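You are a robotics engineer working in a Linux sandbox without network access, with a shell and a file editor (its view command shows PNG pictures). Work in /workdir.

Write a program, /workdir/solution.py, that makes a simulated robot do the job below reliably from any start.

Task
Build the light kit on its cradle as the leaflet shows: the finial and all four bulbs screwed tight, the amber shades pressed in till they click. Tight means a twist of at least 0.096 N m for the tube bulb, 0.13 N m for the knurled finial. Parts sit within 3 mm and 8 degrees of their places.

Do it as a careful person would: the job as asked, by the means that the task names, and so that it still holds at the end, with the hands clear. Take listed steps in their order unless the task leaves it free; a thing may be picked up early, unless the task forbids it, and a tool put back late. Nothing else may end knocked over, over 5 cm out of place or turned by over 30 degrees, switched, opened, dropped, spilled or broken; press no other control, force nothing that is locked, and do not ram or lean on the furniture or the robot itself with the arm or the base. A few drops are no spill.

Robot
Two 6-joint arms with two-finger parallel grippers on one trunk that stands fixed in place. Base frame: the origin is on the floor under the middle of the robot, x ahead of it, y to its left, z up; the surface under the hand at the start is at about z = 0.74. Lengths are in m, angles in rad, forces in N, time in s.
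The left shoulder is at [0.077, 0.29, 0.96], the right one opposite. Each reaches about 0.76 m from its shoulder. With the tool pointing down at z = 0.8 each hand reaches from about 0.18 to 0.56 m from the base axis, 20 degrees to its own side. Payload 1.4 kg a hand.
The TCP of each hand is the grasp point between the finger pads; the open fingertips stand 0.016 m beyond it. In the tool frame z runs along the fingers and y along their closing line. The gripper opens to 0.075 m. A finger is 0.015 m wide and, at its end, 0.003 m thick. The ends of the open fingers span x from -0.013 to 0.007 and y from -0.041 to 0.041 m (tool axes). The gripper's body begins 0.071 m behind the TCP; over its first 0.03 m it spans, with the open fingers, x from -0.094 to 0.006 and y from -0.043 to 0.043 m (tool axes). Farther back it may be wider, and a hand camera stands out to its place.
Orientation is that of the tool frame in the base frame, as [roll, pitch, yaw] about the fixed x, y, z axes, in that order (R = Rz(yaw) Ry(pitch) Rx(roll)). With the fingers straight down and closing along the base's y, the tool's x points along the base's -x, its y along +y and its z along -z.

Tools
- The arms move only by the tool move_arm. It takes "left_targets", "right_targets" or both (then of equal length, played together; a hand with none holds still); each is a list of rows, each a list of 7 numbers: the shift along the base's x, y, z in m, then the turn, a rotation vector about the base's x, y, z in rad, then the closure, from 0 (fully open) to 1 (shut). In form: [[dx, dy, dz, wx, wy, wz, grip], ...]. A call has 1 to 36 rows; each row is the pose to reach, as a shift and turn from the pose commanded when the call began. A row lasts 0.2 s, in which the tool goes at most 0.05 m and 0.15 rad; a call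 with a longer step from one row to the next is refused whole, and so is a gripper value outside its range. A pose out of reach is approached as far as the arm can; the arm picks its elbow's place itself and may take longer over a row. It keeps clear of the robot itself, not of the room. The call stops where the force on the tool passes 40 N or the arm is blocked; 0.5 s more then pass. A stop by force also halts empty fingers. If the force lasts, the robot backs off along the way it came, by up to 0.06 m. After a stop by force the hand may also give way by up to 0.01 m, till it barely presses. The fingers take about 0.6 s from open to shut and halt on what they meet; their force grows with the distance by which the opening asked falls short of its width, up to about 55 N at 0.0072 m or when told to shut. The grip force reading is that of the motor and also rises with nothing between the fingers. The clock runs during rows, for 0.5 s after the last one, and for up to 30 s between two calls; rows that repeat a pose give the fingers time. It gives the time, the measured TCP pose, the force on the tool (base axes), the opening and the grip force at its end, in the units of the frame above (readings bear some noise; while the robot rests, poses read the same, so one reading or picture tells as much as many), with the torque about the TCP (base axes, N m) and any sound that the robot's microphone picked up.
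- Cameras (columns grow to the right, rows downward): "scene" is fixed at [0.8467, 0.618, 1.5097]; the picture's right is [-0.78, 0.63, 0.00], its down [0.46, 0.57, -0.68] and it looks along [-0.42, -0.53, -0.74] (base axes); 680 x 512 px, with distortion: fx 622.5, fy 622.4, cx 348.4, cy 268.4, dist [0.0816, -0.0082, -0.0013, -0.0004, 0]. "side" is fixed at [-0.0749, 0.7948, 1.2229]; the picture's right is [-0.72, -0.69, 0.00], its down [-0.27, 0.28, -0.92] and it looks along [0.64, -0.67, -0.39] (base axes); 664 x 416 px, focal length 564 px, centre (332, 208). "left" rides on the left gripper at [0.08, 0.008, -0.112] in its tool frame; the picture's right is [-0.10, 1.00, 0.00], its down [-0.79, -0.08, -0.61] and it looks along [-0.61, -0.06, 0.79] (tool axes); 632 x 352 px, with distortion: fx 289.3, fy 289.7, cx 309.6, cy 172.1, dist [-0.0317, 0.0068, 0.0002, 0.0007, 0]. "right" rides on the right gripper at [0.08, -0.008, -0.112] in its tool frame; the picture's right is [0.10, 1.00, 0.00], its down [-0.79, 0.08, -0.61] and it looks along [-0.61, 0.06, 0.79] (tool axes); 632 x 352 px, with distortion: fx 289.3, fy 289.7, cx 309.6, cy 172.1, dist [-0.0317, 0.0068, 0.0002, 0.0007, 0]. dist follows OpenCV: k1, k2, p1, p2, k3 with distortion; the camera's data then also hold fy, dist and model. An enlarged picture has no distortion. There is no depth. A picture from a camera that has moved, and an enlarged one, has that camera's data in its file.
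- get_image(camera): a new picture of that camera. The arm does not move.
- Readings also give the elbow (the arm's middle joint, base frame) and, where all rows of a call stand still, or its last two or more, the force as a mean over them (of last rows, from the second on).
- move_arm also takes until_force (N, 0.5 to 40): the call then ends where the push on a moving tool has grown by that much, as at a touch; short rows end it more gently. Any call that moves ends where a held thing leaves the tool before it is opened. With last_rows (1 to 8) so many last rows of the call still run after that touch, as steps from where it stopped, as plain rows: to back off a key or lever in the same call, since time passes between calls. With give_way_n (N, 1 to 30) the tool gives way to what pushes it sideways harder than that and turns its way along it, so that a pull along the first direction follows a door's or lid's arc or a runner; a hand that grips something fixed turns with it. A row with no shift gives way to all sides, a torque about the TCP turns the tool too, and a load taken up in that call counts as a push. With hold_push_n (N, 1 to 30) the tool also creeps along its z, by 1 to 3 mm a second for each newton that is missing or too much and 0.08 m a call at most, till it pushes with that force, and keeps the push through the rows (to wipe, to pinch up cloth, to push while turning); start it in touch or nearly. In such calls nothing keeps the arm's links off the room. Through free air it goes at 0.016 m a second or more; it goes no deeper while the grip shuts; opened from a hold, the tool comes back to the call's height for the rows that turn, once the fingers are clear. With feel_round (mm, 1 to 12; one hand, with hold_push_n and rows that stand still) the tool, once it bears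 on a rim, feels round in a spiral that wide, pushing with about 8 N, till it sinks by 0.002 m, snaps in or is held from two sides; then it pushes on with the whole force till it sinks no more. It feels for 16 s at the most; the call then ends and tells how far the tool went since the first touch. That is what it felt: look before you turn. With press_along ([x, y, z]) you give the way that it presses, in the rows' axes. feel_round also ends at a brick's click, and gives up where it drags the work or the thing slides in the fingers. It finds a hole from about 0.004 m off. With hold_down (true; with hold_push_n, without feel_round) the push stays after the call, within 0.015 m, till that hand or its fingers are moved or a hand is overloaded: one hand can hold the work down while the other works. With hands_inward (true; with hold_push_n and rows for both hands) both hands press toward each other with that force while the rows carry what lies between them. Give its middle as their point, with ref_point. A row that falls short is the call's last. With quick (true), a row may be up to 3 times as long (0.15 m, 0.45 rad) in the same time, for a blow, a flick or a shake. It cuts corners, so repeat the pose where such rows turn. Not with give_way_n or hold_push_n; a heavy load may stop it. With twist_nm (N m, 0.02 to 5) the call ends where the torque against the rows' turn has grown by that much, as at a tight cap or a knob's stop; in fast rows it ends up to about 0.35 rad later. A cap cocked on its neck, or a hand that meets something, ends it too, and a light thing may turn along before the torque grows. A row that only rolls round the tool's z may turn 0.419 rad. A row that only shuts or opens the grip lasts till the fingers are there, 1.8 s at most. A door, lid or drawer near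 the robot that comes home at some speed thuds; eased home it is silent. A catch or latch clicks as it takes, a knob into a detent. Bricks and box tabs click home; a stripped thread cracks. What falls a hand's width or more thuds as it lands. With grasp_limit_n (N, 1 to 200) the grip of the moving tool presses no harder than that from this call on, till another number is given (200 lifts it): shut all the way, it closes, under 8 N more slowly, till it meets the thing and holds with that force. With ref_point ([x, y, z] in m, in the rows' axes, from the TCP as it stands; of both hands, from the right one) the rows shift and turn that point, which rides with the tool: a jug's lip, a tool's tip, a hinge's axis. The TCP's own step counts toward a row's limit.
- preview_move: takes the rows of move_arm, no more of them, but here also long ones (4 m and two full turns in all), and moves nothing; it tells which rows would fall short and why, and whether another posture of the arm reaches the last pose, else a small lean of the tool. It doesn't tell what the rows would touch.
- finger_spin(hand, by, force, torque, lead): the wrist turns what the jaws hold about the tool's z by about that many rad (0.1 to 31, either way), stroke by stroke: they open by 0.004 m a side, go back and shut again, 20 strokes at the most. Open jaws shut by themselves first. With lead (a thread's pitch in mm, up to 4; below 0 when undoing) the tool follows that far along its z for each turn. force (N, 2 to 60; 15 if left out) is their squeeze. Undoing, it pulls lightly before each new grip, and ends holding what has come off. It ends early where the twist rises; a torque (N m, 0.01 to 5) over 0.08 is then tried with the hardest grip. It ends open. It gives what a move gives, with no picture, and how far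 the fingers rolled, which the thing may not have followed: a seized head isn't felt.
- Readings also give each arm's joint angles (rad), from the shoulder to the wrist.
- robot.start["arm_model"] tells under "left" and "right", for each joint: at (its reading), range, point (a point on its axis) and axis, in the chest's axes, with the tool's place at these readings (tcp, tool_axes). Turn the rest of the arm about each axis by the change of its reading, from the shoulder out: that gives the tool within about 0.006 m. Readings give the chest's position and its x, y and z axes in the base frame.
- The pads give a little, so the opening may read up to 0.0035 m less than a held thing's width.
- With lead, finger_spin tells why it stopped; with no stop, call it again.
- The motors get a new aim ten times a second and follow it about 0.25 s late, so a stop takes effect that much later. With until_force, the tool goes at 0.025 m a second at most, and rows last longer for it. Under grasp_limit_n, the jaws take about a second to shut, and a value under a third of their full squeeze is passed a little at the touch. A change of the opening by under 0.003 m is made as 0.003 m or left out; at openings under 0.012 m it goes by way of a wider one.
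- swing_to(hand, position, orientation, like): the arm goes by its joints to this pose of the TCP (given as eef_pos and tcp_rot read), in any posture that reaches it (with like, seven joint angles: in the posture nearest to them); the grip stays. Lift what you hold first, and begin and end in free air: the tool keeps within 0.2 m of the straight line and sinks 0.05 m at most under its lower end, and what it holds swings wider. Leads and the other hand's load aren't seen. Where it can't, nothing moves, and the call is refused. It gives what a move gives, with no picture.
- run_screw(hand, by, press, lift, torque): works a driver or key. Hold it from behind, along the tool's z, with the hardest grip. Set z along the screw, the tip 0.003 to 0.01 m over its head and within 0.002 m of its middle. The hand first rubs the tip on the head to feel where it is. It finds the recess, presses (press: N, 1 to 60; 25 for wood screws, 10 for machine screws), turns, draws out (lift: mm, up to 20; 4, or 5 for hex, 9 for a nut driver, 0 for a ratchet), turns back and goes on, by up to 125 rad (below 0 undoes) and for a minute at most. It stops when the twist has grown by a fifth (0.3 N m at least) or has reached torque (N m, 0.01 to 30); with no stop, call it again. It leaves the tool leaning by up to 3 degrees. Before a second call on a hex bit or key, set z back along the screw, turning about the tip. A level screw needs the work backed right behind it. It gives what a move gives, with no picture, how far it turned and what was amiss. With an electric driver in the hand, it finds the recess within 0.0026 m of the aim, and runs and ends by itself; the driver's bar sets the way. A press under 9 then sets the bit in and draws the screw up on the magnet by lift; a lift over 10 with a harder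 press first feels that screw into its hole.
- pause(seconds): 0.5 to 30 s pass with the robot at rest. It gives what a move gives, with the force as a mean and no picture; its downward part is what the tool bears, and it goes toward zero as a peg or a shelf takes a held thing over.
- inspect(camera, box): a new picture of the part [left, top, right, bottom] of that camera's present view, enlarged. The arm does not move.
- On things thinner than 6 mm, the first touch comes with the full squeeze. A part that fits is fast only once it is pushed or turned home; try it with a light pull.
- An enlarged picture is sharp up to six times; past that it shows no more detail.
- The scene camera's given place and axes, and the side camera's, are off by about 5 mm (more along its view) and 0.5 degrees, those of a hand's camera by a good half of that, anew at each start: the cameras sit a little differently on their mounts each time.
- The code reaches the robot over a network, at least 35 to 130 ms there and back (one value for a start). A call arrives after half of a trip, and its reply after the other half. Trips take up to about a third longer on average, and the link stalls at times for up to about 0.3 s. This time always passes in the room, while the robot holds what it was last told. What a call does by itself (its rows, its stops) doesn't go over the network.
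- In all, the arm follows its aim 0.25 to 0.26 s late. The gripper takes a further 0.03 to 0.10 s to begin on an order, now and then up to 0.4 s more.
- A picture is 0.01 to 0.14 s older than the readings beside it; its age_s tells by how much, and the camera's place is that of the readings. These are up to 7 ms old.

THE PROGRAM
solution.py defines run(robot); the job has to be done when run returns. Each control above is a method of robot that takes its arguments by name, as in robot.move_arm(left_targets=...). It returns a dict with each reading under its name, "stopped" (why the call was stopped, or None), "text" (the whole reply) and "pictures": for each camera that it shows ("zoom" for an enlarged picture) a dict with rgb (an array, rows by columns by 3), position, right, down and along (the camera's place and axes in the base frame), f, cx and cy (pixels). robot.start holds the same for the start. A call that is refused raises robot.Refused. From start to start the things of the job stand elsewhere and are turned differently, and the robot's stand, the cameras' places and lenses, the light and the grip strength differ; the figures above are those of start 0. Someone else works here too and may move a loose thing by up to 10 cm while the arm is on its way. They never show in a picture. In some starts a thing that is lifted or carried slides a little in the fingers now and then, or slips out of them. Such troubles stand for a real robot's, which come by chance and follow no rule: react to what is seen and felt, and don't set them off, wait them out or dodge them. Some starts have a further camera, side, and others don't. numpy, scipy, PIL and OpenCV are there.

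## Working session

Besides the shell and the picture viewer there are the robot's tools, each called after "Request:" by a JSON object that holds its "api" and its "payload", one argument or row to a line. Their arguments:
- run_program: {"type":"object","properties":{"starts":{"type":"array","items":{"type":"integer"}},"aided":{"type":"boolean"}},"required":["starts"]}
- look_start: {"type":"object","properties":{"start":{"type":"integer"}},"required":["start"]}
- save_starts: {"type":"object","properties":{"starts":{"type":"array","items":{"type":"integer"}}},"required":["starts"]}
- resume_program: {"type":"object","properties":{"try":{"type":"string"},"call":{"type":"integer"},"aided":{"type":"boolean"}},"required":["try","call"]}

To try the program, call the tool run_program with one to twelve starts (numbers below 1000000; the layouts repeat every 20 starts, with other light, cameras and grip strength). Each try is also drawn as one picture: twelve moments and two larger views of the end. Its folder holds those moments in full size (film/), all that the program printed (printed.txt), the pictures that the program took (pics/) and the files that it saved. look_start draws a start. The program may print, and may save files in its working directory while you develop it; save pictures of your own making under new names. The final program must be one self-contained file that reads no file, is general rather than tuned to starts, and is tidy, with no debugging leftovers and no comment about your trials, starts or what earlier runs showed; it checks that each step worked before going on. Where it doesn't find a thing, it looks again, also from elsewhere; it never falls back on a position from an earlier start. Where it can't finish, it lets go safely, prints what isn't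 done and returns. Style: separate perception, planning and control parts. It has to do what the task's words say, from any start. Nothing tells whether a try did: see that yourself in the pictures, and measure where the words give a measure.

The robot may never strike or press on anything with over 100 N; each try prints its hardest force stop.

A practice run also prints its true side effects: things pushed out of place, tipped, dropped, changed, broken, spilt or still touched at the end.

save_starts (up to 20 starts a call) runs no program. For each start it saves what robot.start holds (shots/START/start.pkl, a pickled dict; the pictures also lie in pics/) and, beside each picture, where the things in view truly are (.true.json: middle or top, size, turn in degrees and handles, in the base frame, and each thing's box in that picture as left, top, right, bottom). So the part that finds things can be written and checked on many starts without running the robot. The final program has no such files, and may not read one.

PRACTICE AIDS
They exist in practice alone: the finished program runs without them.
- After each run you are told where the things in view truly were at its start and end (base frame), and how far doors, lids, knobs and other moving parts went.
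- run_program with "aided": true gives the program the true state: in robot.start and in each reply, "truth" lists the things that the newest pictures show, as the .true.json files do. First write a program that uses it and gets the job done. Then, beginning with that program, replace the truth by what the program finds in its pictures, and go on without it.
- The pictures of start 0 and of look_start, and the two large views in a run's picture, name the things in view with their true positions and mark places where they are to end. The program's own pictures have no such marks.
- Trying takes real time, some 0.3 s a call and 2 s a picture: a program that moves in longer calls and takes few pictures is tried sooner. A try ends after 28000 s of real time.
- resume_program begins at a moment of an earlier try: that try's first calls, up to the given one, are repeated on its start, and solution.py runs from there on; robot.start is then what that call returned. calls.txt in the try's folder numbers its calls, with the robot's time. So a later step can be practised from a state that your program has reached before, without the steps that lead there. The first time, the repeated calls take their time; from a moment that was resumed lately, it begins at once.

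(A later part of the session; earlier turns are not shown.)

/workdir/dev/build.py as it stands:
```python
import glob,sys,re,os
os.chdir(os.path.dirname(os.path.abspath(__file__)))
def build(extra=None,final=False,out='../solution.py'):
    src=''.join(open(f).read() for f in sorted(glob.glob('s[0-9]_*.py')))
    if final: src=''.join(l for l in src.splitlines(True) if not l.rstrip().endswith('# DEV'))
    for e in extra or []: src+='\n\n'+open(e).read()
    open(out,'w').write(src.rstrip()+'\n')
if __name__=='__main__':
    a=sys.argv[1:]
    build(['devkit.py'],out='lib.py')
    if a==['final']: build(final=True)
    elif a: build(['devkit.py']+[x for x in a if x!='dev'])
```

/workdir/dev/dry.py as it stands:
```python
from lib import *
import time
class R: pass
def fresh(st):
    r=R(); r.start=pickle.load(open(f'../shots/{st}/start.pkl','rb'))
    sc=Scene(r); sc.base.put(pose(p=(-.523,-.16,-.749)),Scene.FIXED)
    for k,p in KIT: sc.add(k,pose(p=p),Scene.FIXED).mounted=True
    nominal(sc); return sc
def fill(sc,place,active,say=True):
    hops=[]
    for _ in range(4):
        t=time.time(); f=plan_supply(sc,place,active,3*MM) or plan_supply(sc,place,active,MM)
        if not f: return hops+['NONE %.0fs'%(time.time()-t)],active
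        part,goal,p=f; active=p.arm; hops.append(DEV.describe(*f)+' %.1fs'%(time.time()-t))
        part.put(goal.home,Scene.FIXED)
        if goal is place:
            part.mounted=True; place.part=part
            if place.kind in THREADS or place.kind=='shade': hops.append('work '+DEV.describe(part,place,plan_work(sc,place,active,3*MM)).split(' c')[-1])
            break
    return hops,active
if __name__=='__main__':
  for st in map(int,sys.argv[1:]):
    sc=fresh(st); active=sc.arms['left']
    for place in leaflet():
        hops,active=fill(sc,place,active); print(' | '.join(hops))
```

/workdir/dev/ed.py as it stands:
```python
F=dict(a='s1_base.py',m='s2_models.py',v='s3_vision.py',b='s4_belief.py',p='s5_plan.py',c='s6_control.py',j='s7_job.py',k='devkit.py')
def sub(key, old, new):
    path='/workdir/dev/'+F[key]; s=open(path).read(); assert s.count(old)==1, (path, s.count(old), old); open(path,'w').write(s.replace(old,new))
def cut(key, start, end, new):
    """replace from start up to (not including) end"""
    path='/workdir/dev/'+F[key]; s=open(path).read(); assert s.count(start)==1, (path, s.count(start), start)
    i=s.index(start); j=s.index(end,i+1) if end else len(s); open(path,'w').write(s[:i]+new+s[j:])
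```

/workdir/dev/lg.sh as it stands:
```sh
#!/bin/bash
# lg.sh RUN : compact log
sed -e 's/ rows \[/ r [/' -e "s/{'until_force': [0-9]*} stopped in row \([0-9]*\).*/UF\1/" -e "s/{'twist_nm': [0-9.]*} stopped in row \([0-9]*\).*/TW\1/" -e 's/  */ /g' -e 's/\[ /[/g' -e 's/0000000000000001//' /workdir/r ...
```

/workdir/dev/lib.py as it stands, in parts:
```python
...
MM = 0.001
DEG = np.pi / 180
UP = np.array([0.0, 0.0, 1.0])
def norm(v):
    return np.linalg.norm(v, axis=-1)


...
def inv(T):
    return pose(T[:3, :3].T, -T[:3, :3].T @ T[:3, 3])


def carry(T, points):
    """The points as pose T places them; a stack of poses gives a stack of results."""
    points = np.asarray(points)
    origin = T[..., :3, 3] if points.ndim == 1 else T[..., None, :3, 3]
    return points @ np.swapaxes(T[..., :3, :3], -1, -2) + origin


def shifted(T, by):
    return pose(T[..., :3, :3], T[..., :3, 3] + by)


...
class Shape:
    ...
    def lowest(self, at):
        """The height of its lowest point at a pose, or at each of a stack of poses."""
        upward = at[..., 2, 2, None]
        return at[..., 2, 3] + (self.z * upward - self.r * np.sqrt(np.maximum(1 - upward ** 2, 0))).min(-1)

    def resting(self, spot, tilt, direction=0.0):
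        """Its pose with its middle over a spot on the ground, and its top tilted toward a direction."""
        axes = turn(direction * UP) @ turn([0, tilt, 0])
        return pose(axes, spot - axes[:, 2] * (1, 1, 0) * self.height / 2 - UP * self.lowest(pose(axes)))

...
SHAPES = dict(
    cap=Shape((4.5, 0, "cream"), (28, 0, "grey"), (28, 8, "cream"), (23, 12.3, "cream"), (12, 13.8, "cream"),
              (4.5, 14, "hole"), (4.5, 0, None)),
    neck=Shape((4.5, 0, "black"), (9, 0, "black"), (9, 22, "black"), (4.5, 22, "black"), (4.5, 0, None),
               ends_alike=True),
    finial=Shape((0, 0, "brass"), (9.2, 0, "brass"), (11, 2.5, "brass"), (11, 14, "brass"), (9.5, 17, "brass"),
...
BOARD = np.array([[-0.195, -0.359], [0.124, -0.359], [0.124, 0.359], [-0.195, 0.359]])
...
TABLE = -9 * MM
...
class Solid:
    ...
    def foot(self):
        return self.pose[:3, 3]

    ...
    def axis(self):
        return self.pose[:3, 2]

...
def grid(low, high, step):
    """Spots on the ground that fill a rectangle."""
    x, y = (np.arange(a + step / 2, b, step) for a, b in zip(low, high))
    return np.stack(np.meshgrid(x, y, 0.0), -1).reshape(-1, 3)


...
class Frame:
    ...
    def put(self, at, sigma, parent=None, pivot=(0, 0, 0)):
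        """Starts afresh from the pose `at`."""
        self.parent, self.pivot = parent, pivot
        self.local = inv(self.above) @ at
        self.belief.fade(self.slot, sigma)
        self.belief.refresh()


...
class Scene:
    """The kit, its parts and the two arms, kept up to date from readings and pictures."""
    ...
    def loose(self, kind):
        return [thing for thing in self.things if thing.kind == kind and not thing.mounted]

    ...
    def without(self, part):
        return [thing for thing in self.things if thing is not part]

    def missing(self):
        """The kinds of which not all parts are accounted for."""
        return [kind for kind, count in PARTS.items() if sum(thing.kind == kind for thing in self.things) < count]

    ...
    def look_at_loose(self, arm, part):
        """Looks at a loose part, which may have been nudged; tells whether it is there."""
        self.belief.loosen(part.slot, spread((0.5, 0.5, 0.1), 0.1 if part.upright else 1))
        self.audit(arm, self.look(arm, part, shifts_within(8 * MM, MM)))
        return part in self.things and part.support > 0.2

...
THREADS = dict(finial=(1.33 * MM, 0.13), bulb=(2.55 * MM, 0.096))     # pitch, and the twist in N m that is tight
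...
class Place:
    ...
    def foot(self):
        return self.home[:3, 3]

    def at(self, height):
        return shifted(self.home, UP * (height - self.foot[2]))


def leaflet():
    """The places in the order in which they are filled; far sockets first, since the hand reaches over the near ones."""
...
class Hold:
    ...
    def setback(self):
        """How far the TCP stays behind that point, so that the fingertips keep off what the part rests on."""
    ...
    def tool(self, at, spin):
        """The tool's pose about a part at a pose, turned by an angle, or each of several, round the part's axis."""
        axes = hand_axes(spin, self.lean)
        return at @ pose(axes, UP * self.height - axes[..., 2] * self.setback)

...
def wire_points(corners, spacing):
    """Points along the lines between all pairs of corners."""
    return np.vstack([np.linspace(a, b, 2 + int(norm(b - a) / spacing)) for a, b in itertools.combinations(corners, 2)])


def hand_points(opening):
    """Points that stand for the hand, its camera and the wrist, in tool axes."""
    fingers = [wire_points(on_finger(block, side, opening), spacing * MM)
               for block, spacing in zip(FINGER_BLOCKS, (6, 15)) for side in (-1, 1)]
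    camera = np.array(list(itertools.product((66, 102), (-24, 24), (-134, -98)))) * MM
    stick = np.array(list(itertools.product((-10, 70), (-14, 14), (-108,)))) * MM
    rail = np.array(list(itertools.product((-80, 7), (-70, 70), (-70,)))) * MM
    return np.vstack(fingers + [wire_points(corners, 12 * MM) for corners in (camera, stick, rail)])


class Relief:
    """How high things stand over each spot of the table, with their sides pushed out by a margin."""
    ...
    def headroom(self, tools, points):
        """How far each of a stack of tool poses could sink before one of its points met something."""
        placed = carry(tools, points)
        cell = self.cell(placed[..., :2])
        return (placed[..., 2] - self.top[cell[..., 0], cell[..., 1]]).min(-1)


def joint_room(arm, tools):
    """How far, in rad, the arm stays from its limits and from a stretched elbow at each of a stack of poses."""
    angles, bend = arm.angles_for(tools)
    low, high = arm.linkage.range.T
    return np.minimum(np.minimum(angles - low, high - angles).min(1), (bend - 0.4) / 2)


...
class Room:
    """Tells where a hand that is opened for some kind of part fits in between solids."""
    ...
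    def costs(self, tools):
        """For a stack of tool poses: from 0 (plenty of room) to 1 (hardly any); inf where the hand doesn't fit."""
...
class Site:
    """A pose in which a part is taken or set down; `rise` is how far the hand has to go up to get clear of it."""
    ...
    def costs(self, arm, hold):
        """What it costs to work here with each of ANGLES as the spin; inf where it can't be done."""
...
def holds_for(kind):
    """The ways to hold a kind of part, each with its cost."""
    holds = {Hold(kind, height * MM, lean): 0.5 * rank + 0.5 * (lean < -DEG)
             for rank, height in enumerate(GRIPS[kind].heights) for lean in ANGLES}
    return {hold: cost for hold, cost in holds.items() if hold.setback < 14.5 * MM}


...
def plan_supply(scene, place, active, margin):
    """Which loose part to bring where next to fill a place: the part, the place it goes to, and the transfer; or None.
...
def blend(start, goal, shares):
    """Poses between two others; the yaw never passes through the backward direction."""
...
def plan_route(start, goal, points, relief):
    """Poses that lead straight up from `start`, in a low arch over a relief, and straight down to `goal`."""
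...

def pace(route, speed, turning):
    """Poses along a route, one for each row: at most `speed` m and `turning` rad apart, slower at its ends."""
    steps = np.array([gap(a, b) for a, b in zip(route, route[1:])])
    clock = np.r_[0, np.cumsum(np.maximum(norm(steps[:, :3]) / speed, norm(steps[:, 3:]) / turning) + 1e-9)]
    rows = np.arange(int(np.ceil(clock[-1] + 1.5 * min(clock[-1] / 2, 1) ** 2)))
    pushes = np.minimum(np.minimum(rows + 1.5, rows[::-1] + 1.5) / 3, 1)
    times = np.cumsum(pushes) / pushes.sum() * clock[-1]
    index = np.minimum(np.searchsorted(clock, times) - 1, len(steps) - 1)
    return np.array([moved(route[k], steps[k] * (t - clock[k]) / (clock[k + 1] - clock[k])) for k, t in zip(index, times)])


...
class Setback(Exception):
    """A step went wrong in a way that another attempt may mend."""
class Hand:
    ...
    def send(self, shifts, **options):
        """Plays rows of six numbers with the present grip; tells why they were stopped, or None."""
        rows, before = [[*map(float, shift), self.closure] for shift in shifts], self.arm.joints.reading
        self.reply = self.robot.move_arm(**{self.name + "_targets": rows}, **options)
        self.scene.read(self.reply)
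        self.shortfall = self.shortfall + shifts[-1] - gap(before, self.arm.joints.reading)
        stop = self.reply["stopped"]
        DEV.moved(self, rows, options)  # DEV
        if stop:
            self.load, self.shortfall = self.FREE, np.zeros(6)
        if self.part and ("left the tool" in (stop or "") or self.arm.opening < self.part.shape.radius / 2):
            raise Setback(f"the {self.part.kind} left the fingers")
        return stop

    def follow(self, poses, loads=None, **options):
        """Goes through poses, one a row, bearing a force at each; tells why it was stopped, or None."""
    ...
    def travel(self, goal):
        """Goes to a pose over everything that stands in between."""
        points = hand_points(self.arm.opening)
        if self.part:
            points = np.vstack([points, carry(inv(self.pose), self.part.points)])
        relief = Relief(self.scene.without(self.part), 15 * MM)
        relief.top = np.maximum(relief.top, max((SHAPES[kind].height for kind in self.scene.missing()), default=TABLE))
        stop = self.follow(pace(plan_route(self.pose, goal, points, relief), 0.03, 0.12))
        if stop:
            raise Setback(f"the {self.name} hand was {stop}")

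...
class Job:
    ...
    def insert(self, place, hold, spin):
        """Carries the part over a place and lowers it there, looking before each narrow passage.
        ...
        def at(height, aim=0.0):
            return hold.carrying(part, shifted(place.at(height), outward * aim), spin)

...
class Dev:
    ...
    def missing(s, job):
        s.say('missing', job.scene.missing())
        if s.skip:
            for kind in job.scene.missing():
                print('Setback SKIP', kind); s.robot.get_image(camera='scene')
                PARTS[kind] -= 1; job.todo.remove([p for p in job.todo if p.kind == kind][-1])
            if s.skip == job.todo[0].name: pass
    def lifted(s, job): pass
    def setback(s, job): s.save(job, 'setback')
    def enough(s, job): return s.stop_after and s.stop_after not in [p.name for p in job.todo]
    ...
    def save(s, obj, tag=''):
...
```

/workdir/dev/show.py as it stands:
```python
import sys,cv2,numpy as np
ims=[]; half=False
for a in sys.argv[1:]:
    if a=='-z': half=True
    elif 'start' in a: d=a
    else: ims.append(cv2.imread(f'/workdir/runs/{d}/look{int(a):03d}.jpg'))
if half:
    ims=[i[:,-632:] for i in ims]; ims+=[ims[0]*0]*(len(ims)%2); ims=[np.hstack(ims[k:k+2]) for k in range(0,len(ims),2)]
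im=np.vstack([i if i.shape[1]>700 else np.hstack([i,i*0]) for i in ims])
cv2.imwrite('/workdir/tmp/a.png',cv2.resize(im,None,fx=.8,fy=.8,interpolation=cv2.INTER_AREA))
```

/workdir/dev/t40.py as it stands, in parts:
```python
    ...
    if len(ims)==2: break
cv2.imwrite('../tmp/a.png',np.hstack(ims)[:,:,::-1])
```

View /workdir/tmp/a.png

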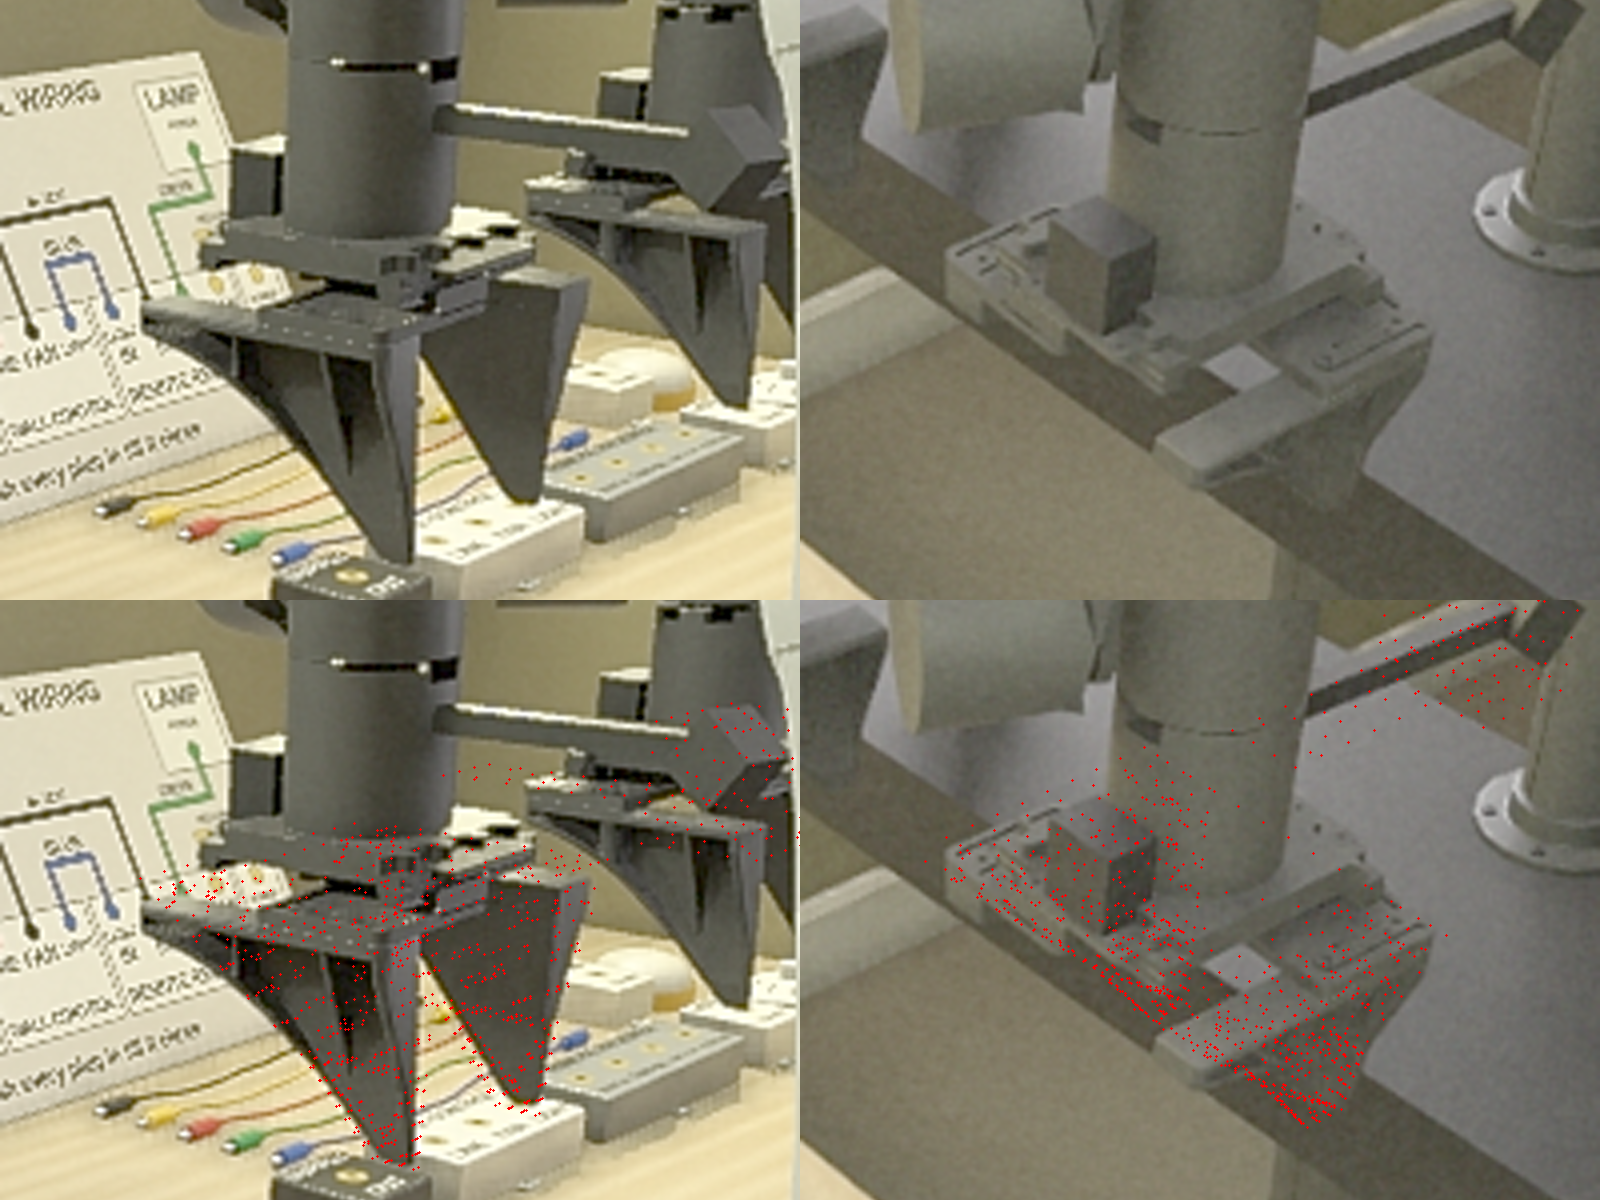

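```bash
cd /workdir && for f in runs/0*/log.txt runs/0*/printed.txt; do grep -H -B3 "left the tool" $f | grep -v -e "look " -e checkpoint | sed -e 's/  */ /g' | cut -c6-260; done 2>/dev/null | head -60
```

```text
022_start15/log.txt-[58 53s] seen #29 cap [-140.1 0. 0.1] tilt [ 0. -0.] sup 0.85
022_start15/log.txt-[62 56s] seen #30 cap [-140.1 -0.1 0.1] tilt [ 0. -0.] sup 0.82
022_start15/log.txt-[62 56s] line [-2.03 0.97 -5.12 7.22 11. -3.48]
022_start15/log.txt:[65 62s] l 5 rows [-147.07 2.14 55.72] F [-0.7 0.5 -1. ] T [ 0.01 -0.03 -0.03] w 37.0 g 0 stopped in row 5 (left hand): the held thing left the tool; the commanded pose is now the measured one

022_start15/log.txt-[425 521s] JUMP cup 0.23>0.02 [ -0.47 -0.21 -29. 0. 0. 0. ]
022_start15/log.txt-[426 521s] held #97 cup [ 66.2 -182.3 0.4] tilt [1.1 0.4] sup 0.68
022_start15/log.txt-Setback: the cup slid in the fingers
022_start15/log.txt:[427 522s] r 3 rows [ 61.42 -184.87 52.79] F [ 0.7 0.9 -0.7] T [-0.02 0. 0.01] w 33.6 g 0 stopped in row 1 (right hand): the held thing left the tool; the commanded pose is now the measured one
022_start18/log.txt-[489 642s] seen #130 cup [-159.1 -80.1 -0. ] tilt [-0.1 0.1] sup 0.72
022_start18/log.txt-[489 642s] line [-1.41 1.14 -1.69 1.01 6.13 -2.65]
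022_start18/log.txt-[494 647s] held #131 cup [-161.3 -78.8 32.8] tilt [ 0.8 -0. ] sup 0.74
022_start18/log.txt:[495 650s] l 9 rows [-128.41 -12.15 117.29] F [ 2.7 -0.7 -0.1] T [0. 0.03 0.02] w 38.6 g 0 stopped in row 5 (left hand): the held thing left the tool; the commanded pose is now the measured one
023_start1/log.txt-[1074 1429s] line [-1.26 -0.15 0.15 0.79 7.74 -3.82]
023_start1/log.txt-[1080 1435s] unsettled [-0.26 -0.46 -1.92 -1.14 2.11 0.04] [ 2.57 0.11 4.07 -1.36 -14.33 -1.51]
023_start1/log.txt-[1084 1438s] held #206 shade [-29.4 174.4 31.9] tilt [0.9 0.2] sup 0.83
023_start1/log.txt:[1085 1442s] l 14 rows [-33.16 126.95 230.27] F [1.2 0.1 0.7] T [ 0.01 0.04 -0.01] w 0.0 g 44 stopped in row 6 (left hand): the held thing left the tool; the commanded pose is now the measured one
023_start17/log.txt-[964 1390s] seen #183 shade [ 69.3 271. -0.3] tilt [-0.1 0.1] sup 0.75
023_start17/log.txt-[964 1390s] line [-1.94 -1.27 1.39 0.25 -0.03 3.96]
023_start17/log.txt-[969 1395s] held #184 shade [ 62. 268.3 28. ] tilt [0.9 1.1] sup 0.89
023_start17/log.txt:[970 1398s] l 16 rows [ 68.17 230.1 210.47] F [-0.9 0.2 -0.3] T [ 0.03 0.01 -0.01] w 26.8 g 0 stopped in row 5 (left hand): the held thing left the tool; the commanded pose is now the measured one
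023_start18/log.txt-[353 430s] seen #81 cup [ 69.1 -274.9 0.8] tilt [-0.3 -0.2] sup 0.76
023_start18/log.txt-[357 433s] seen #82 cup [ 69.1 -275. 0.6] tilt [-0.2 -0.1] sup 0.74
023_start18/log.txt-[357 433s] line [ 1.56 1.2 0.45 2.53 -4.49 5.7 ]
023_start18/log.txt:[360 440s] r 5 rows [ 62.97 -279.18 52.95] F [-1.9 -0.5 -0.6] T [ 0.03 -0.03 -0.05] w 25.9 g 0 stopped in row 5 (right hand): the held thing left the tool; the commanded pose is now the measured one

023_start18/log.txt-[392 472s] seen #91 cup [ 71. -181.1 -0.5] tilt [-0. -0.1] sup 0.82
023_start18/log.txt-[396 475s] seen #92 cup [ 71. -181.3 -0.4] tilt [-0.1 -0.1] sup 0.75
023_start18/log.txt-[396 475s] line [-3.39 -2.15 -3.41 -2.93 10.09 -1.57]
023_start18/log.txt:[399 482s] r 5 rows [ 62.49 -187.53 49.91] F [-1.6 0.2 0.4] T [-0.01 -0.03 -0.02] w 25.1 g 0 stopped in row 5 (right hand): the held thing left the tool; the commanded pose is now the measured one
026_start31/log.txt-[118 109s] seen #43 neck [-138.7 67.2 0.2] tilt [-0. 0.] sup 1.00
026_start31/log.txt-[118 109s] line [ 1.79 -0.64 1.79 3.37 -0.23 2.06]
026_start31/log.txt-[125 115s] held #44 neck [-139.1 66.8 37.6] tilt [ 0.4 -0.2] sup 0.95
026_start31/log.txt:[126 117s] l 9 rows [-96.27 48.18 130.67] F [-1.1 1.1 0.2] T [-0.03 -0.04 -0.03] w 0.0 g 0 stopped in row 5 (left hand): the held thing left the tool; the commanded pose is now the measured one
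009_start0/printed.txt-[188 277s] stroke 12 turned 174.25513358278235 F [-2.6 0.7 0.1] T [ 0.06 -0.07 0.14] w 21.1
009_start0/printed.txt-[192 283s] free finial foot [ 0.01 0.1 88.04] tilt [-0.08 -0.04] sup 0.64 true-est [ 0.01 -1.09 -26.49]
009_start0/printed.txt:[194 290s] l 22 rows [ 6.6 -8.21 113.66] F [ 1.7 -0.51 0.9 ] T [-0.02 -0.01 -0.01] w 0.0 g 0 {'twist_nm': 0.2} stopped in row 15 (left hand): the held thing left the tool; the commanded pose is now the measured one
016_start1/printed.txt-[63 54s] lifted shade foot [-30.15 176.48 25.14] tilt [ 1.89 -0.08] sup 0.23 true-est None
016_start1/printed.txt-[63 54s] hold change [ 1.6 0.48 -0.44 -1.83 19.26 1.84] w 57.4
016_start1/printed.txt-[66 58s] over shade foot [-60.78 -43.13 102.1 ] tilt [-1.82 -3.94] sup 0.23 true-est None
016_start1/printed.txt:[71 65s] l 2 rows [-142.57 -141.16 166.75] F [ 0.69 -0.9 0.4 ] T [ 0.02 -0.05 0.01] w 33.7 g 0 stopped in row 2 (left hand): the held thing left the tool; the commanded pose is now the measured one
```

```bash
cd /workdir/dev && python3 - <<'E'
from ed import *
sub('p',"""    rail = np.array(list(itertools.product((-80, 7), (-70, 70), (-70,)))) * MM
    return np.vstack(fingers + [wire_points(corners, 12 * MM) for corners in (camera, stick, rail)])""",
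"""    palm = np.array(list(itertools.product((-94, 7), (-45, 45), (-71,)))) * MM
    return np.vstack(fingers + [wire_points(corners, 12 * MM) for corners in (camera, stick, palm)])""")
sub('b',"return part in self.things and part.support > 0.2","return part in self.things and not part.support < 0.2")
E
python3 build.py && cat > t41.py <<'E'
"""recoverability of fallen parts"""
from dry import *
def staged(kind,st=0):
    sc=fresh(st); todo=leaflet(); last=[p for p in todo if p.kind==kind][-1]
    for p in todo:
        if p is last: break
        t=sc.loose(p.kind)[0]; t.put(p.home,Scene.FIXED); t.mounted=True; p.part=t
    return sc,last
def clash(sc,part):
    P=part.points; P=np.vstack([P,(P+np.roll(P,16,0))/2,(P+part.middle)/2])
    for t in sc.without(part):
        q=carry(inv(t.pose),P); r=norm(q[:,:2]); z=t.shape.z; k=z.argmax()
        if ((q[:,2]>z.min())&(q[:,2]<z.max())&(r<np.interp(q[:,2],z[:k+1]+1e-7*np.arange(k+1),t.shape.r[:k+1]))).any(): return True
    return False
AREA=dict(neck=((-190,-20),(-60,150)),finial=((-190,-150),(-60,20)),sleeve=((-190,80),(0,355)),bulb=((-190,-355),(120,-90)),shade=((-170,110),(110,350)),cap=((-170,-60),(-60,60)),cup=((-60,-320),(110,-120)))
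if __name__=='__main__':
  kind=sys.argv[1]; rng=np.random.default_rng(1); n=0; res=[]
  while n<int(sys.argv[2]):
    sc,place=staged(kind); part=sc.loose(kind)[0]
    spot=np.r_[rng.uniform(*AREA[kind]),0]*MM; d=rng.uniform(0,2*np.pi)
    part.put(part.shape.resting(spot,np.pi if kind in('cap','cup') else np.pi/2,d),Scene.FIXED)
    if part.shape.ends_alike and part.axis[0]>0: continue
    if clash(sc,part): continue
    n+=1; t=time.time(); src=Site(part.pose,Room(kind,sc.without(part),MM))
    can=any(src.costs(a,h).min()<np.inf for a in sc.arms.values() for h in holds_for(kind))
    hops,_=fill(sc,place,sc.arms['left']); hops=[h for h in hops if not h.startswith('work')]
    print(kind,(spot[:2]*1000).round(),'%3.0f'%(d/DEG),'grip' if can else 'NOGRIP',len(hops),'OK' if part.mounted else 'FAIL','%.0fs'%(time.time()-t),flush=True)
E
(python3 t41.py shade 14; python3 t41.py neck 8;  python3 t41.py finial 8) > ../tmp/o1 2>&1 & (python3 t41.py bulb 16; python3 t41.py sleeve 14) > ../tmp/o2 2>&1; wait; paste ../tmp/o1 ../tmp/o2 | column -t -s$'\t'
```

```text
bash: column: command not found
```

```bash
cd /workdir && paste tmp/o1 tmp/o2
```

```text
shade [-27. 338.]  52 grip 2 OK 13s	bulb [ -31. -103.]  52 NOGRIP 1 FAIL 1s
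shade [ 96. 185.] 152 grip 1 OK 0s	bulb [ 104. -272.] 152 grip 2 OK 3s
shade [ 62. 208.] 198 grip 1 OK 0s	bulb [  67. -247.] 198 grip 2 OK 3s
shade [-78. 299.] 109 grip 1 OK 0s	bulb [-181. -155.] 194 grip 1 OK 1s
shade [-43. 142.] 145 grip 1 OK 0s	bulb [ -49. -319.] 145 grip 1 OK 1s
shade [-91. 226.] 353 grip 2 OK 12s	bulb [ 108. -163.] 195 grip 2 OK 3s
shade [ 99. 284.] 195 grip 1 OK 0s	bulb [ -30. -324.] 224 grip 2 OK 3s
shade [-92. 149.] 349 NOGRIP 1 FAIL 1s	bulb [  51. -193.] 330 NOGRIP 1 FAIL 1s
shade [-26. 138.] 224 grip 2 OK 11s	bulb [-178. -215.] 165 grip 1 OK 1s
shade [ 47. 257.] 330 grip 3 OK 16s	bulb [-171. -185.] 307 grip 2 OK 2s
shade [-159.  237.] 165 grip 1 OK 0s	bulb [  -6. -286.] 302 grip 2 OK 3s
shade [-153.  264.] 307 grip 1 OK 0s	bulb [ -32. -220.] 271 grip 1 OK 1s
shade [ -4. 172.] 302 grip 3 OK 17s	bulb [-144. -138.] 246 grip 1 OK 1s
shade [-27. 233.] 271 grip 2 OK 11s	bulb [  54. -304.] 289 grip 2 OK 5s
neck [-67.  33.] 152 NOGRIP 1 FAIL 0s	bulb [  77. -123.] 170 NOGRIP 1 FAIL 1s
neck [-82.  50.] 198 NOGRIP 1 FAIL 0s	bulb [-105. -353.] 232 grip 2 OK 3s
neck [-186.  108.] 194 grip 1 OK 0s	sleeve [-185.  287.] 194 grip 1 OK 0s
neck [-147.  114.] 109 grip 1 OK 0s	sleeve [-127.  297.] 109 grip 1 OK 0s
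neck [-131.    3.] 145 grip 1 OK 0s	sleeve [-92. 112.] 224 NOGRIP 1 FAIL 0s
neck [-65. 103.] 195 NOGRIP 1 FAIL 0s	sleeve [-182.  225.] 165 grip 1 OK 0s
neck [-123.   -0.] 224 grip 1 OK 0s	sleeve [-162.  305.] 246 grip 1 OK 0s
neck [-185.   70.] 165 grip 1 OK 0s	sleeve [-26. 321.] 170 grip 1 OK 0s
finial [-123.   12.]  52 grip 2 OK 7s	sleeve [-138.   82.] 232 grip 1 OK 0s
finial [-67. -97.] 152 NOGRIP 1 FAIL 0s	sleeve [-53. 310.] 101 grip 2 OK 22s
finial [-186.  -22.] 194 grip 2 OK 2s	sleeve [ -7. 121.] 174 NOGRIP 1 FAIL 0s
finial [-147.  -16.] 109 grip 2 OK 2s	sleeve [-33. 324.] 238 grip 2 OK 42s
finial [-164. -105.] 270 grip 2 OK 1s	sleeve [-159.  183.] 114 grip 1 OK 0s
finial [-154.  -68.] 353 grip 2 OK 9s	sleeve [-59. 129.] 143 NOGRIP 1 FAIL 0s
finial [-154. -123.] 349 grip 2 OK 13s	sleeve [-189.  152.] 152 grip 1 OK 0s
finial [-89. -46.] 330 grip 2 OK 22s	sleeve [-170.  254.] 137 grip 1 OK 0s
```

```bash
cd /workdir && python3 dev/show.py 026_start31 97 98 99 101; dev/lg.sh 026_start31 150 | grep -n -A22 "DROP bulb" | head -50
```

```text
217:[345 370s] DROP bulb [-113. -185. 35.]
218-Setback: injected
219-[351 375s] audit holder [-110.22 -187.88 0.02] sup 0.10 score 0.15
220-[351 375s] rivals 1 1 0.32
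221-[352 375s] rival bulb [-123. -182. 3.] [-0.02 0.05 1. ] 0.29 0.31
222-[352 375s] fitted #96 bulb [-124. -178.2 3.1] tilt [0. 0.] sup 0.45
223-[352 375s] missing []
224-[352 375s] PLAN near right bulb left [-124. -178.] c0.49 h46 l15 b0 -45/15 -30/15 [-140. 80.]
225-[355 381s] seen #97 bulb [-124.3 -176.9 3. ] tilt [0. 0.1] sup 0.44
226-[359 386s] look 98 left 1114 pts 0.68 bulb0.23
227-[359 386s] seen #98 bulb [-124.3 -177.5 3.1] tilt [0. 0.1] sup 0.23
228-[359 386s] line [-0.64 1.28 -0.95 3.85 0.62 2.67]
229-[363 391s] JUMP bulb 0.14>0.08 [0. 0. 3. 0. 0. 0.]
230-[364 391s] look 99 left 1222 pts 0.70 bulb0.20
231-[364 391s] held #99 bulb [-126.7 -174.2 37.3] tilt [0.7 -0.6] sup 0.20
232-[367 396s] look 100 left 1039 pts 0.77 bulb0.07
233-[370 398s] look 101 left 992 pts 0.72 bulb0.03
234-[372 401s] over #101 bulb [-74.1 -73.9 87.3] tilt [0.2 -0.1] sup 0.03
235-[373 402s] down #101 bulb [-73.8 -73.4 71.8] tilt [0. 0.1] sup 0.03
236-[376 403s] look 102 left 994 pts 0.72 bulb0.05
237-[380 406s] look 103 left 997 pts 0.73 bulb0.02
238-[384 410s] over #103 bulb [-75. -75.9 86.8] tilt [0.1 -0.1] sup 0.02
239-[386 412s] down #103 bulb [-75. -75.8 75.9] tilt [0. -0.] sup 0.02
```

View /workdir/tmp/a.png

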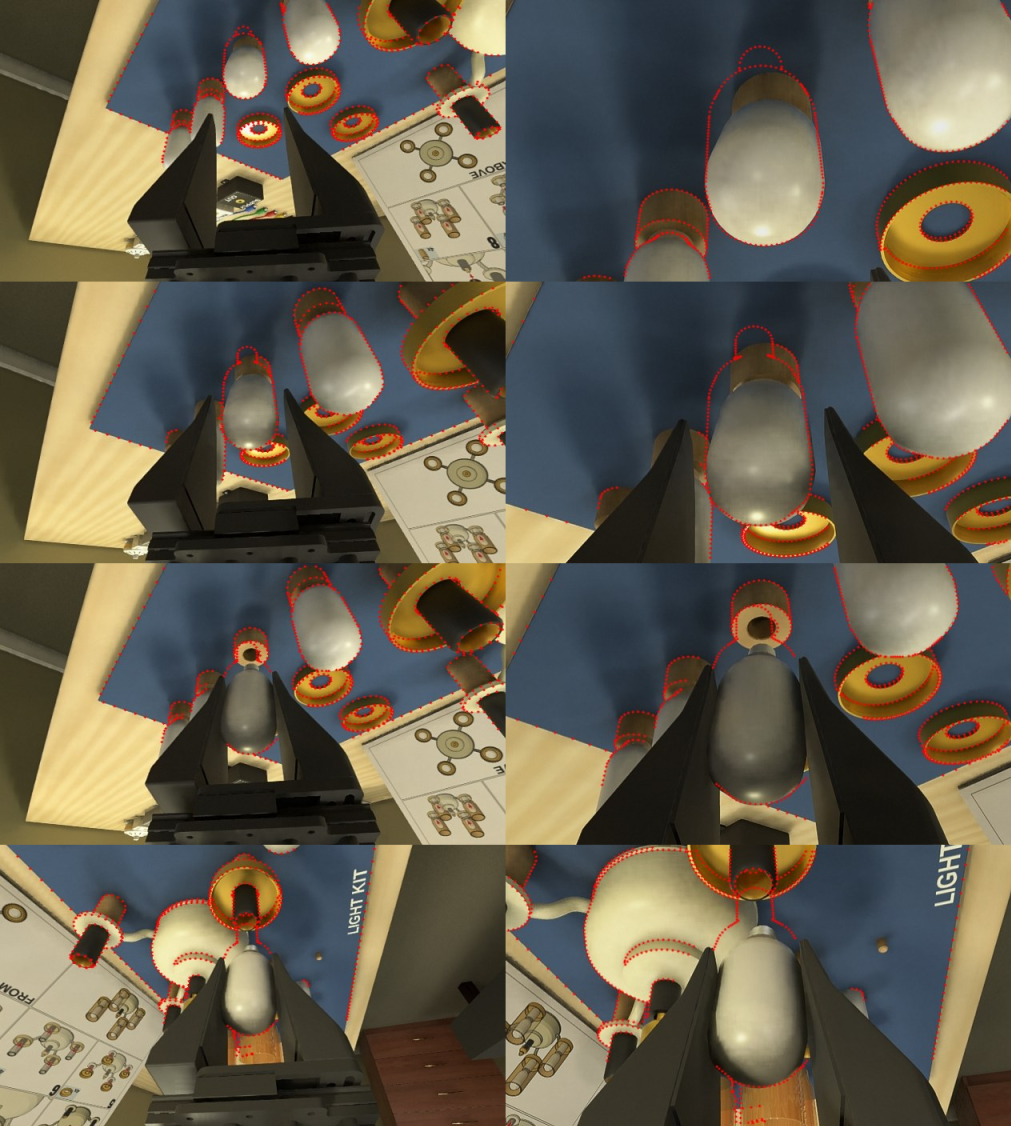

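```bash
cd /workdir/dev && python3 - <<'E'
from ed import *
sub('p',"""def pace(route, speed, turning):""",'''def lifting_pose(arm, part, goal, points, relief):
    """The pose, at the present height, from which a carried part is best lifted on its way to a goal.

    It is to go as short a way as it can high up, and over spots where it could fall onto something or off the board.
    """
    room = cv2.distanceTransform(np.uint8(relief.top == 0), cv2.DIST_L2, 3) * MM
    start, here = arm.tool.pose, part.middle * (1, 1, 0)
    there = carry(goal @ inv(start), part.middle) * (1, 1, 0)
    low, rise = part.shape.lowest(part.pose), max(goal[2, 3] - start[2, 3], 0)

    def hazard(a, b):
        cell = relief.cell(np.linspace(a, b, 20)[..., :2])
        return np.clip(1.1 - room[cell[..., 0], cell[..., 1]] / part.shape.height, 0.1, 1).mean(0)

    spots = np.vstack([here, grid(BOARD.min(0), BOARD.max(0), 0.02)])
    risks = low * norm(spots - here) * hazard(here, spots) + (low + rise / 2) * rise * hazard(spots, spots) \\
        + (low + rise) * norm(there - spots) * hazard(spots, there)
    for spot in spots[np.argsort(risks)[:np.count_nonzero(risks < 0.9 * risks[0])]]:
        via = shifted(start, spot - here)
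        if joint_room(arm, np.array([via, shifted(via, UP * rise)])).min() > 0.1 and \\
                relief.headroom(blend(start, via, np.linspace(0, 1, 20)), points).min() > 15 * MM:
            return via
    return start


def plan_carrying(arm, part, goal, points, relief):
    """Poses that carry a part low to where it is best lifted, up, and over a relief to a goal."""
    via = lifting_pose(arm, part, goal, points, relief)
    lifted = shifted(via, UP * (plan_route(via, goal, points, relief)[:, 2, 3].max() - via[2, 3]))
    return np.concatenate([plan_route(arm.tool.pose, via, points, relief)[:-1], plan_route(lifted, goal, points, relief)])


def pace(route, speed, turning):''')
cut('c',"""        points = hand_points(self.arm.opening)
""","""        if stop:
            raise Setback(f"the {self.name} hand was {stop}")""",'''        points, relief = hand_points(self.arm.opening), Relief(self.scene.without(self.part), 15 * MM)
        relief.top = np.maximum(relief.top, max((SHAPES[kind].height for kind in self.scene.missing()), default=TABLE))
        if self.part:
            points = np.vstack([points, carry(inv(self.pose), self.part.points)])
            route = plan_carrying(self.arm, self.part, goal, points, relief)
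        else:
            route = plan_route(self.pose, goal, points, relief)
        stop = self.follow(pace(route, 0.03, 0.12))
''')
E
python3 build.py && cat > t42.py <<'E'
from dry import *
sc=fresh(0); active=sc.arms['left']
im=np.full((760,480,3),255,np.uint8); P=lambda p:(int(250+p[0]*1000),int(380-p[1]*1000))
cv2.rectangle(im,P(BOARD[0]),P(BOARD[2]),(200,160,120),1)
for t in sc.things: cv2.circle(im,P(t.foot),int(t.shape.radius*1000),(150,150,150),1)
for place in leaflet():
    for _ in range(3):
        part,goal,p=plan_supply(sc,place,active,3*MM) or plan_supply(sc,place,active,MM); active=arm=p.arm
        part.put(shifted(part.pose,UP*.036),Scene.FIXED); start=p.hold.tool(part.pose,p.take_spin)
        end=p.hold.tool(goal.at(goal.entries[0]+.03),p.sweep[1] if goal is place and place.kind in THREADS else p.put_spin)
        keep=arm.tool.pose; arm.tool.pose=start; t=time.time()
        pts=np.vstack([hand_points(2*part.shape.radius),carry(inv(start),part.points)]); rel=Relief(sc.without(part),.015)
        via=lifting_pose(arm,part,end,pts,rel); r=plan_carrying(arm,part,end,pts,rel); dt=time.time()-t
        f=carry(r@inv(start),part.foot); col=tuple(map(int,np.random.default_rng(len(place.kind)*7+ord(place.kind[1])).integers(0,220,3)))
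        for a,b in zip(f,f[1:]): cv2.line(im,P(a),P(b),col,1 if a[2]<.06 else 2)
        cv2.circle(im,P(carry(via@inv(start),part.foot)),4,col,-1)
        print(goal.name,arm.name,(part.foot[:2]*1000).round(),'via',((via-start)[:2,3]*1000).round(),'low %.0f top %.0f'%(f[:61,2].max()*1000,f[:,2].max()*1000),'room %.2f'%joint_room(arm,r).min(),len(pace(r,.03,.12)),'%.1fs'%dt)
        part.put(goal.home,Scene.FIXED)
        if goal is place: part.mounted=True; place.part=part; break
cv2.imwrite('../tmp/a.png',im)
E
python3 t42.py
```

```text
cap left [-140.    0.] via [0. 0.] low 36 top 128 room 0.20 10 0.0s
neck left [-140.   68.] via [ 15. -57.] low 43 top 128 room 0.29 11 0.0s
finial left [-140.  -68.] via [35. 79.] low 36 top 128 room 0.11 22 0.0s
far right cup left [ -20. -180.] via [0. 0.] low 36 top 114 room 0.22 9 0.0s
far left cup left [ -20. -270.] via [0. 0.] low 36 top 132 room -0.13 20 0.1s
near right cup right [  70. -270.] via [0. 0.] low 36 top 114 room 0.17 13 0.1s
board right [  70. -180.] via [0. 0.] low 47 top 47 room 0.28 10 0.0s
near left cup left [ -23. -156.] via [18. 48.] low 43 top 149 room 0.07 14 0.4s
far right sleeve left [-110.  310.] via [0. 0.] low 37 top 135 room 0.29 19 1.0s
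far left sleeve left [-110.  252.] via [-75. -61.] low 43 top 130 room 0.25 18 0.3s
near right sleeve left [-110.  136.] via [-75. -65.] low 45 top 114 room 0.35 15 0.2s
near left sleeve left [-110.  194.] via [-55. -83.] low 37 top 114 room 0.56 11 0.0s
far right bulb left [-110. -314.] via [85. 25.] low 48 top 114 room 0.11 16 0.1s
far left bulb left [-110. -251.] via [105.  82.] low 48 top 130 room 0.09 24 0.2s
near right bulb left [-110. -188.] via [45. 39.] low 48 top 114 room 0.11 25 0.1s
near left bulb left [-110. -125.] via [0. 0.] low 64 top 175 room -0.06 33 0.3s
far right shade left [-25. 270.] via [0. 0.] low 36 top 176 room 0.25 19 0.6s
far left shade left [ 70. 270.] via [0. 0.] low 36 top 176 room 0.27 13 0.2s
near right shade left [ 70. 175.] via [0. 0.] low 36 top 178 room -0.08 16 0.4s
near left shade left [-25. 175.] via [0. 0.] low 36 top 176 room 0.11 10 0.0s
```

View /workdir/tmp/a.png

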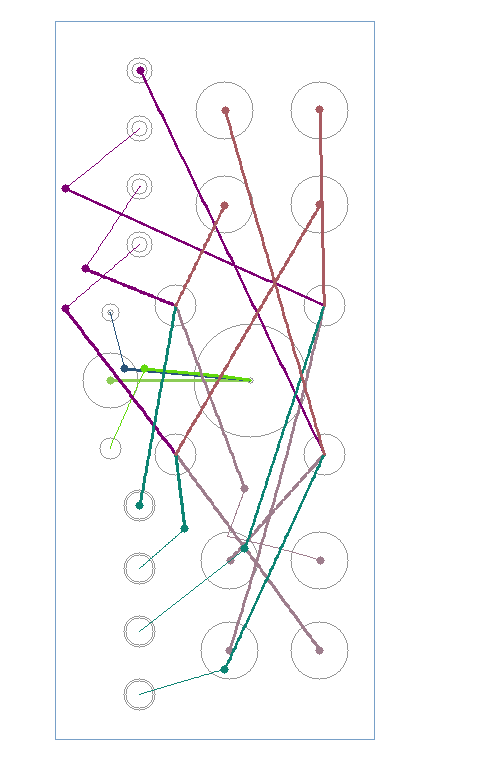

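```bash
cd /workdir/dev && python3 - <<'E'
from ed import *
sub('p',"room = cv2.distanceTransform(np.uint8(relief.top == 0), cv2.DIST_L2, 3) * MM","room = cv2.distanceTransform(np.uint8((relief.top >= 0) & (relief.top < 10 * MM)), cv2.DIST_L2, 3) * MM")
sub('p',"return np.clip(1.1 - room[cell[..., 0], cell[..., 1]] / part.shape.height, 0.1, 1).mean(0)","return np.clip(1 - room[cell[..., 0], cell[..., 1]] / (2 * part.bound), 0.15, 1).mean(0)")
sub('p',"+ (low + rise) * norm(there - spots) * hazard(spots, there)","+ 0.3 * (low + rise) * norm(there - spots) * hazard(spots, there)")
sub('p',"    spots = np.vstack([here, grid(BOARD.min(0), BOARD.max(0), 0.02)])","    spots = np.vstack([here, grid(BOARD.min(0) + 0.04, BOARD.max(0) - 0.04, 0.02)])")
E
python3 build.py && python3 t42.py | cut -c1-90 | grep -v "via \[0. 0.\]"
```

```text
neck left [-140.   68.] via [ 15. -57.] low 43 top 128 room 0.29 11 0.0s
finial left [-140.  -68.] via [15. 59.] low 36 top 128 room 0.11 22 0.0s
far right cup left [ -20. -180.] via [-5. 11.] low 36 top 114 room 0.22 10 0.0s
near right cup right [  70. -270.] via [-15. -39.] low 49 top 114 room 0.25 15 0.1s
near right sleeve left [-110.  136.] via [-35. -25.] low 37 top 114 room 0.35 13 0.0s
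far right bulb left [-110. -314.] via [85. 25.] low 48 top 114 room 0.11 16 0.1s
far left bulb left [-110. -251.] via [105.  42.] low 48 top 143 room 0.04 24 0.0s
far left shade left [ 70. 270.] via [-35.  21.] low 36 top 176 room 0.28 15 0.0s
near left shade left [-25. 175.] via [-20.  36.] low 36 top 176 room 0.18 13 0.0s
```

```bash
cd /workdir && python3 - <<'E'
import sys; sys.path.insert(0,'dev')
from ed import *
sub('k',"    def setback(s, job): s.save(job, 'setback')","    def setback(s, job): s.robot.get_image(camera='scene'); s.save(job, 'setback')")
E
python3 dev/build.py dev && python3 -c "import solution"
```

```text
(no output)
```

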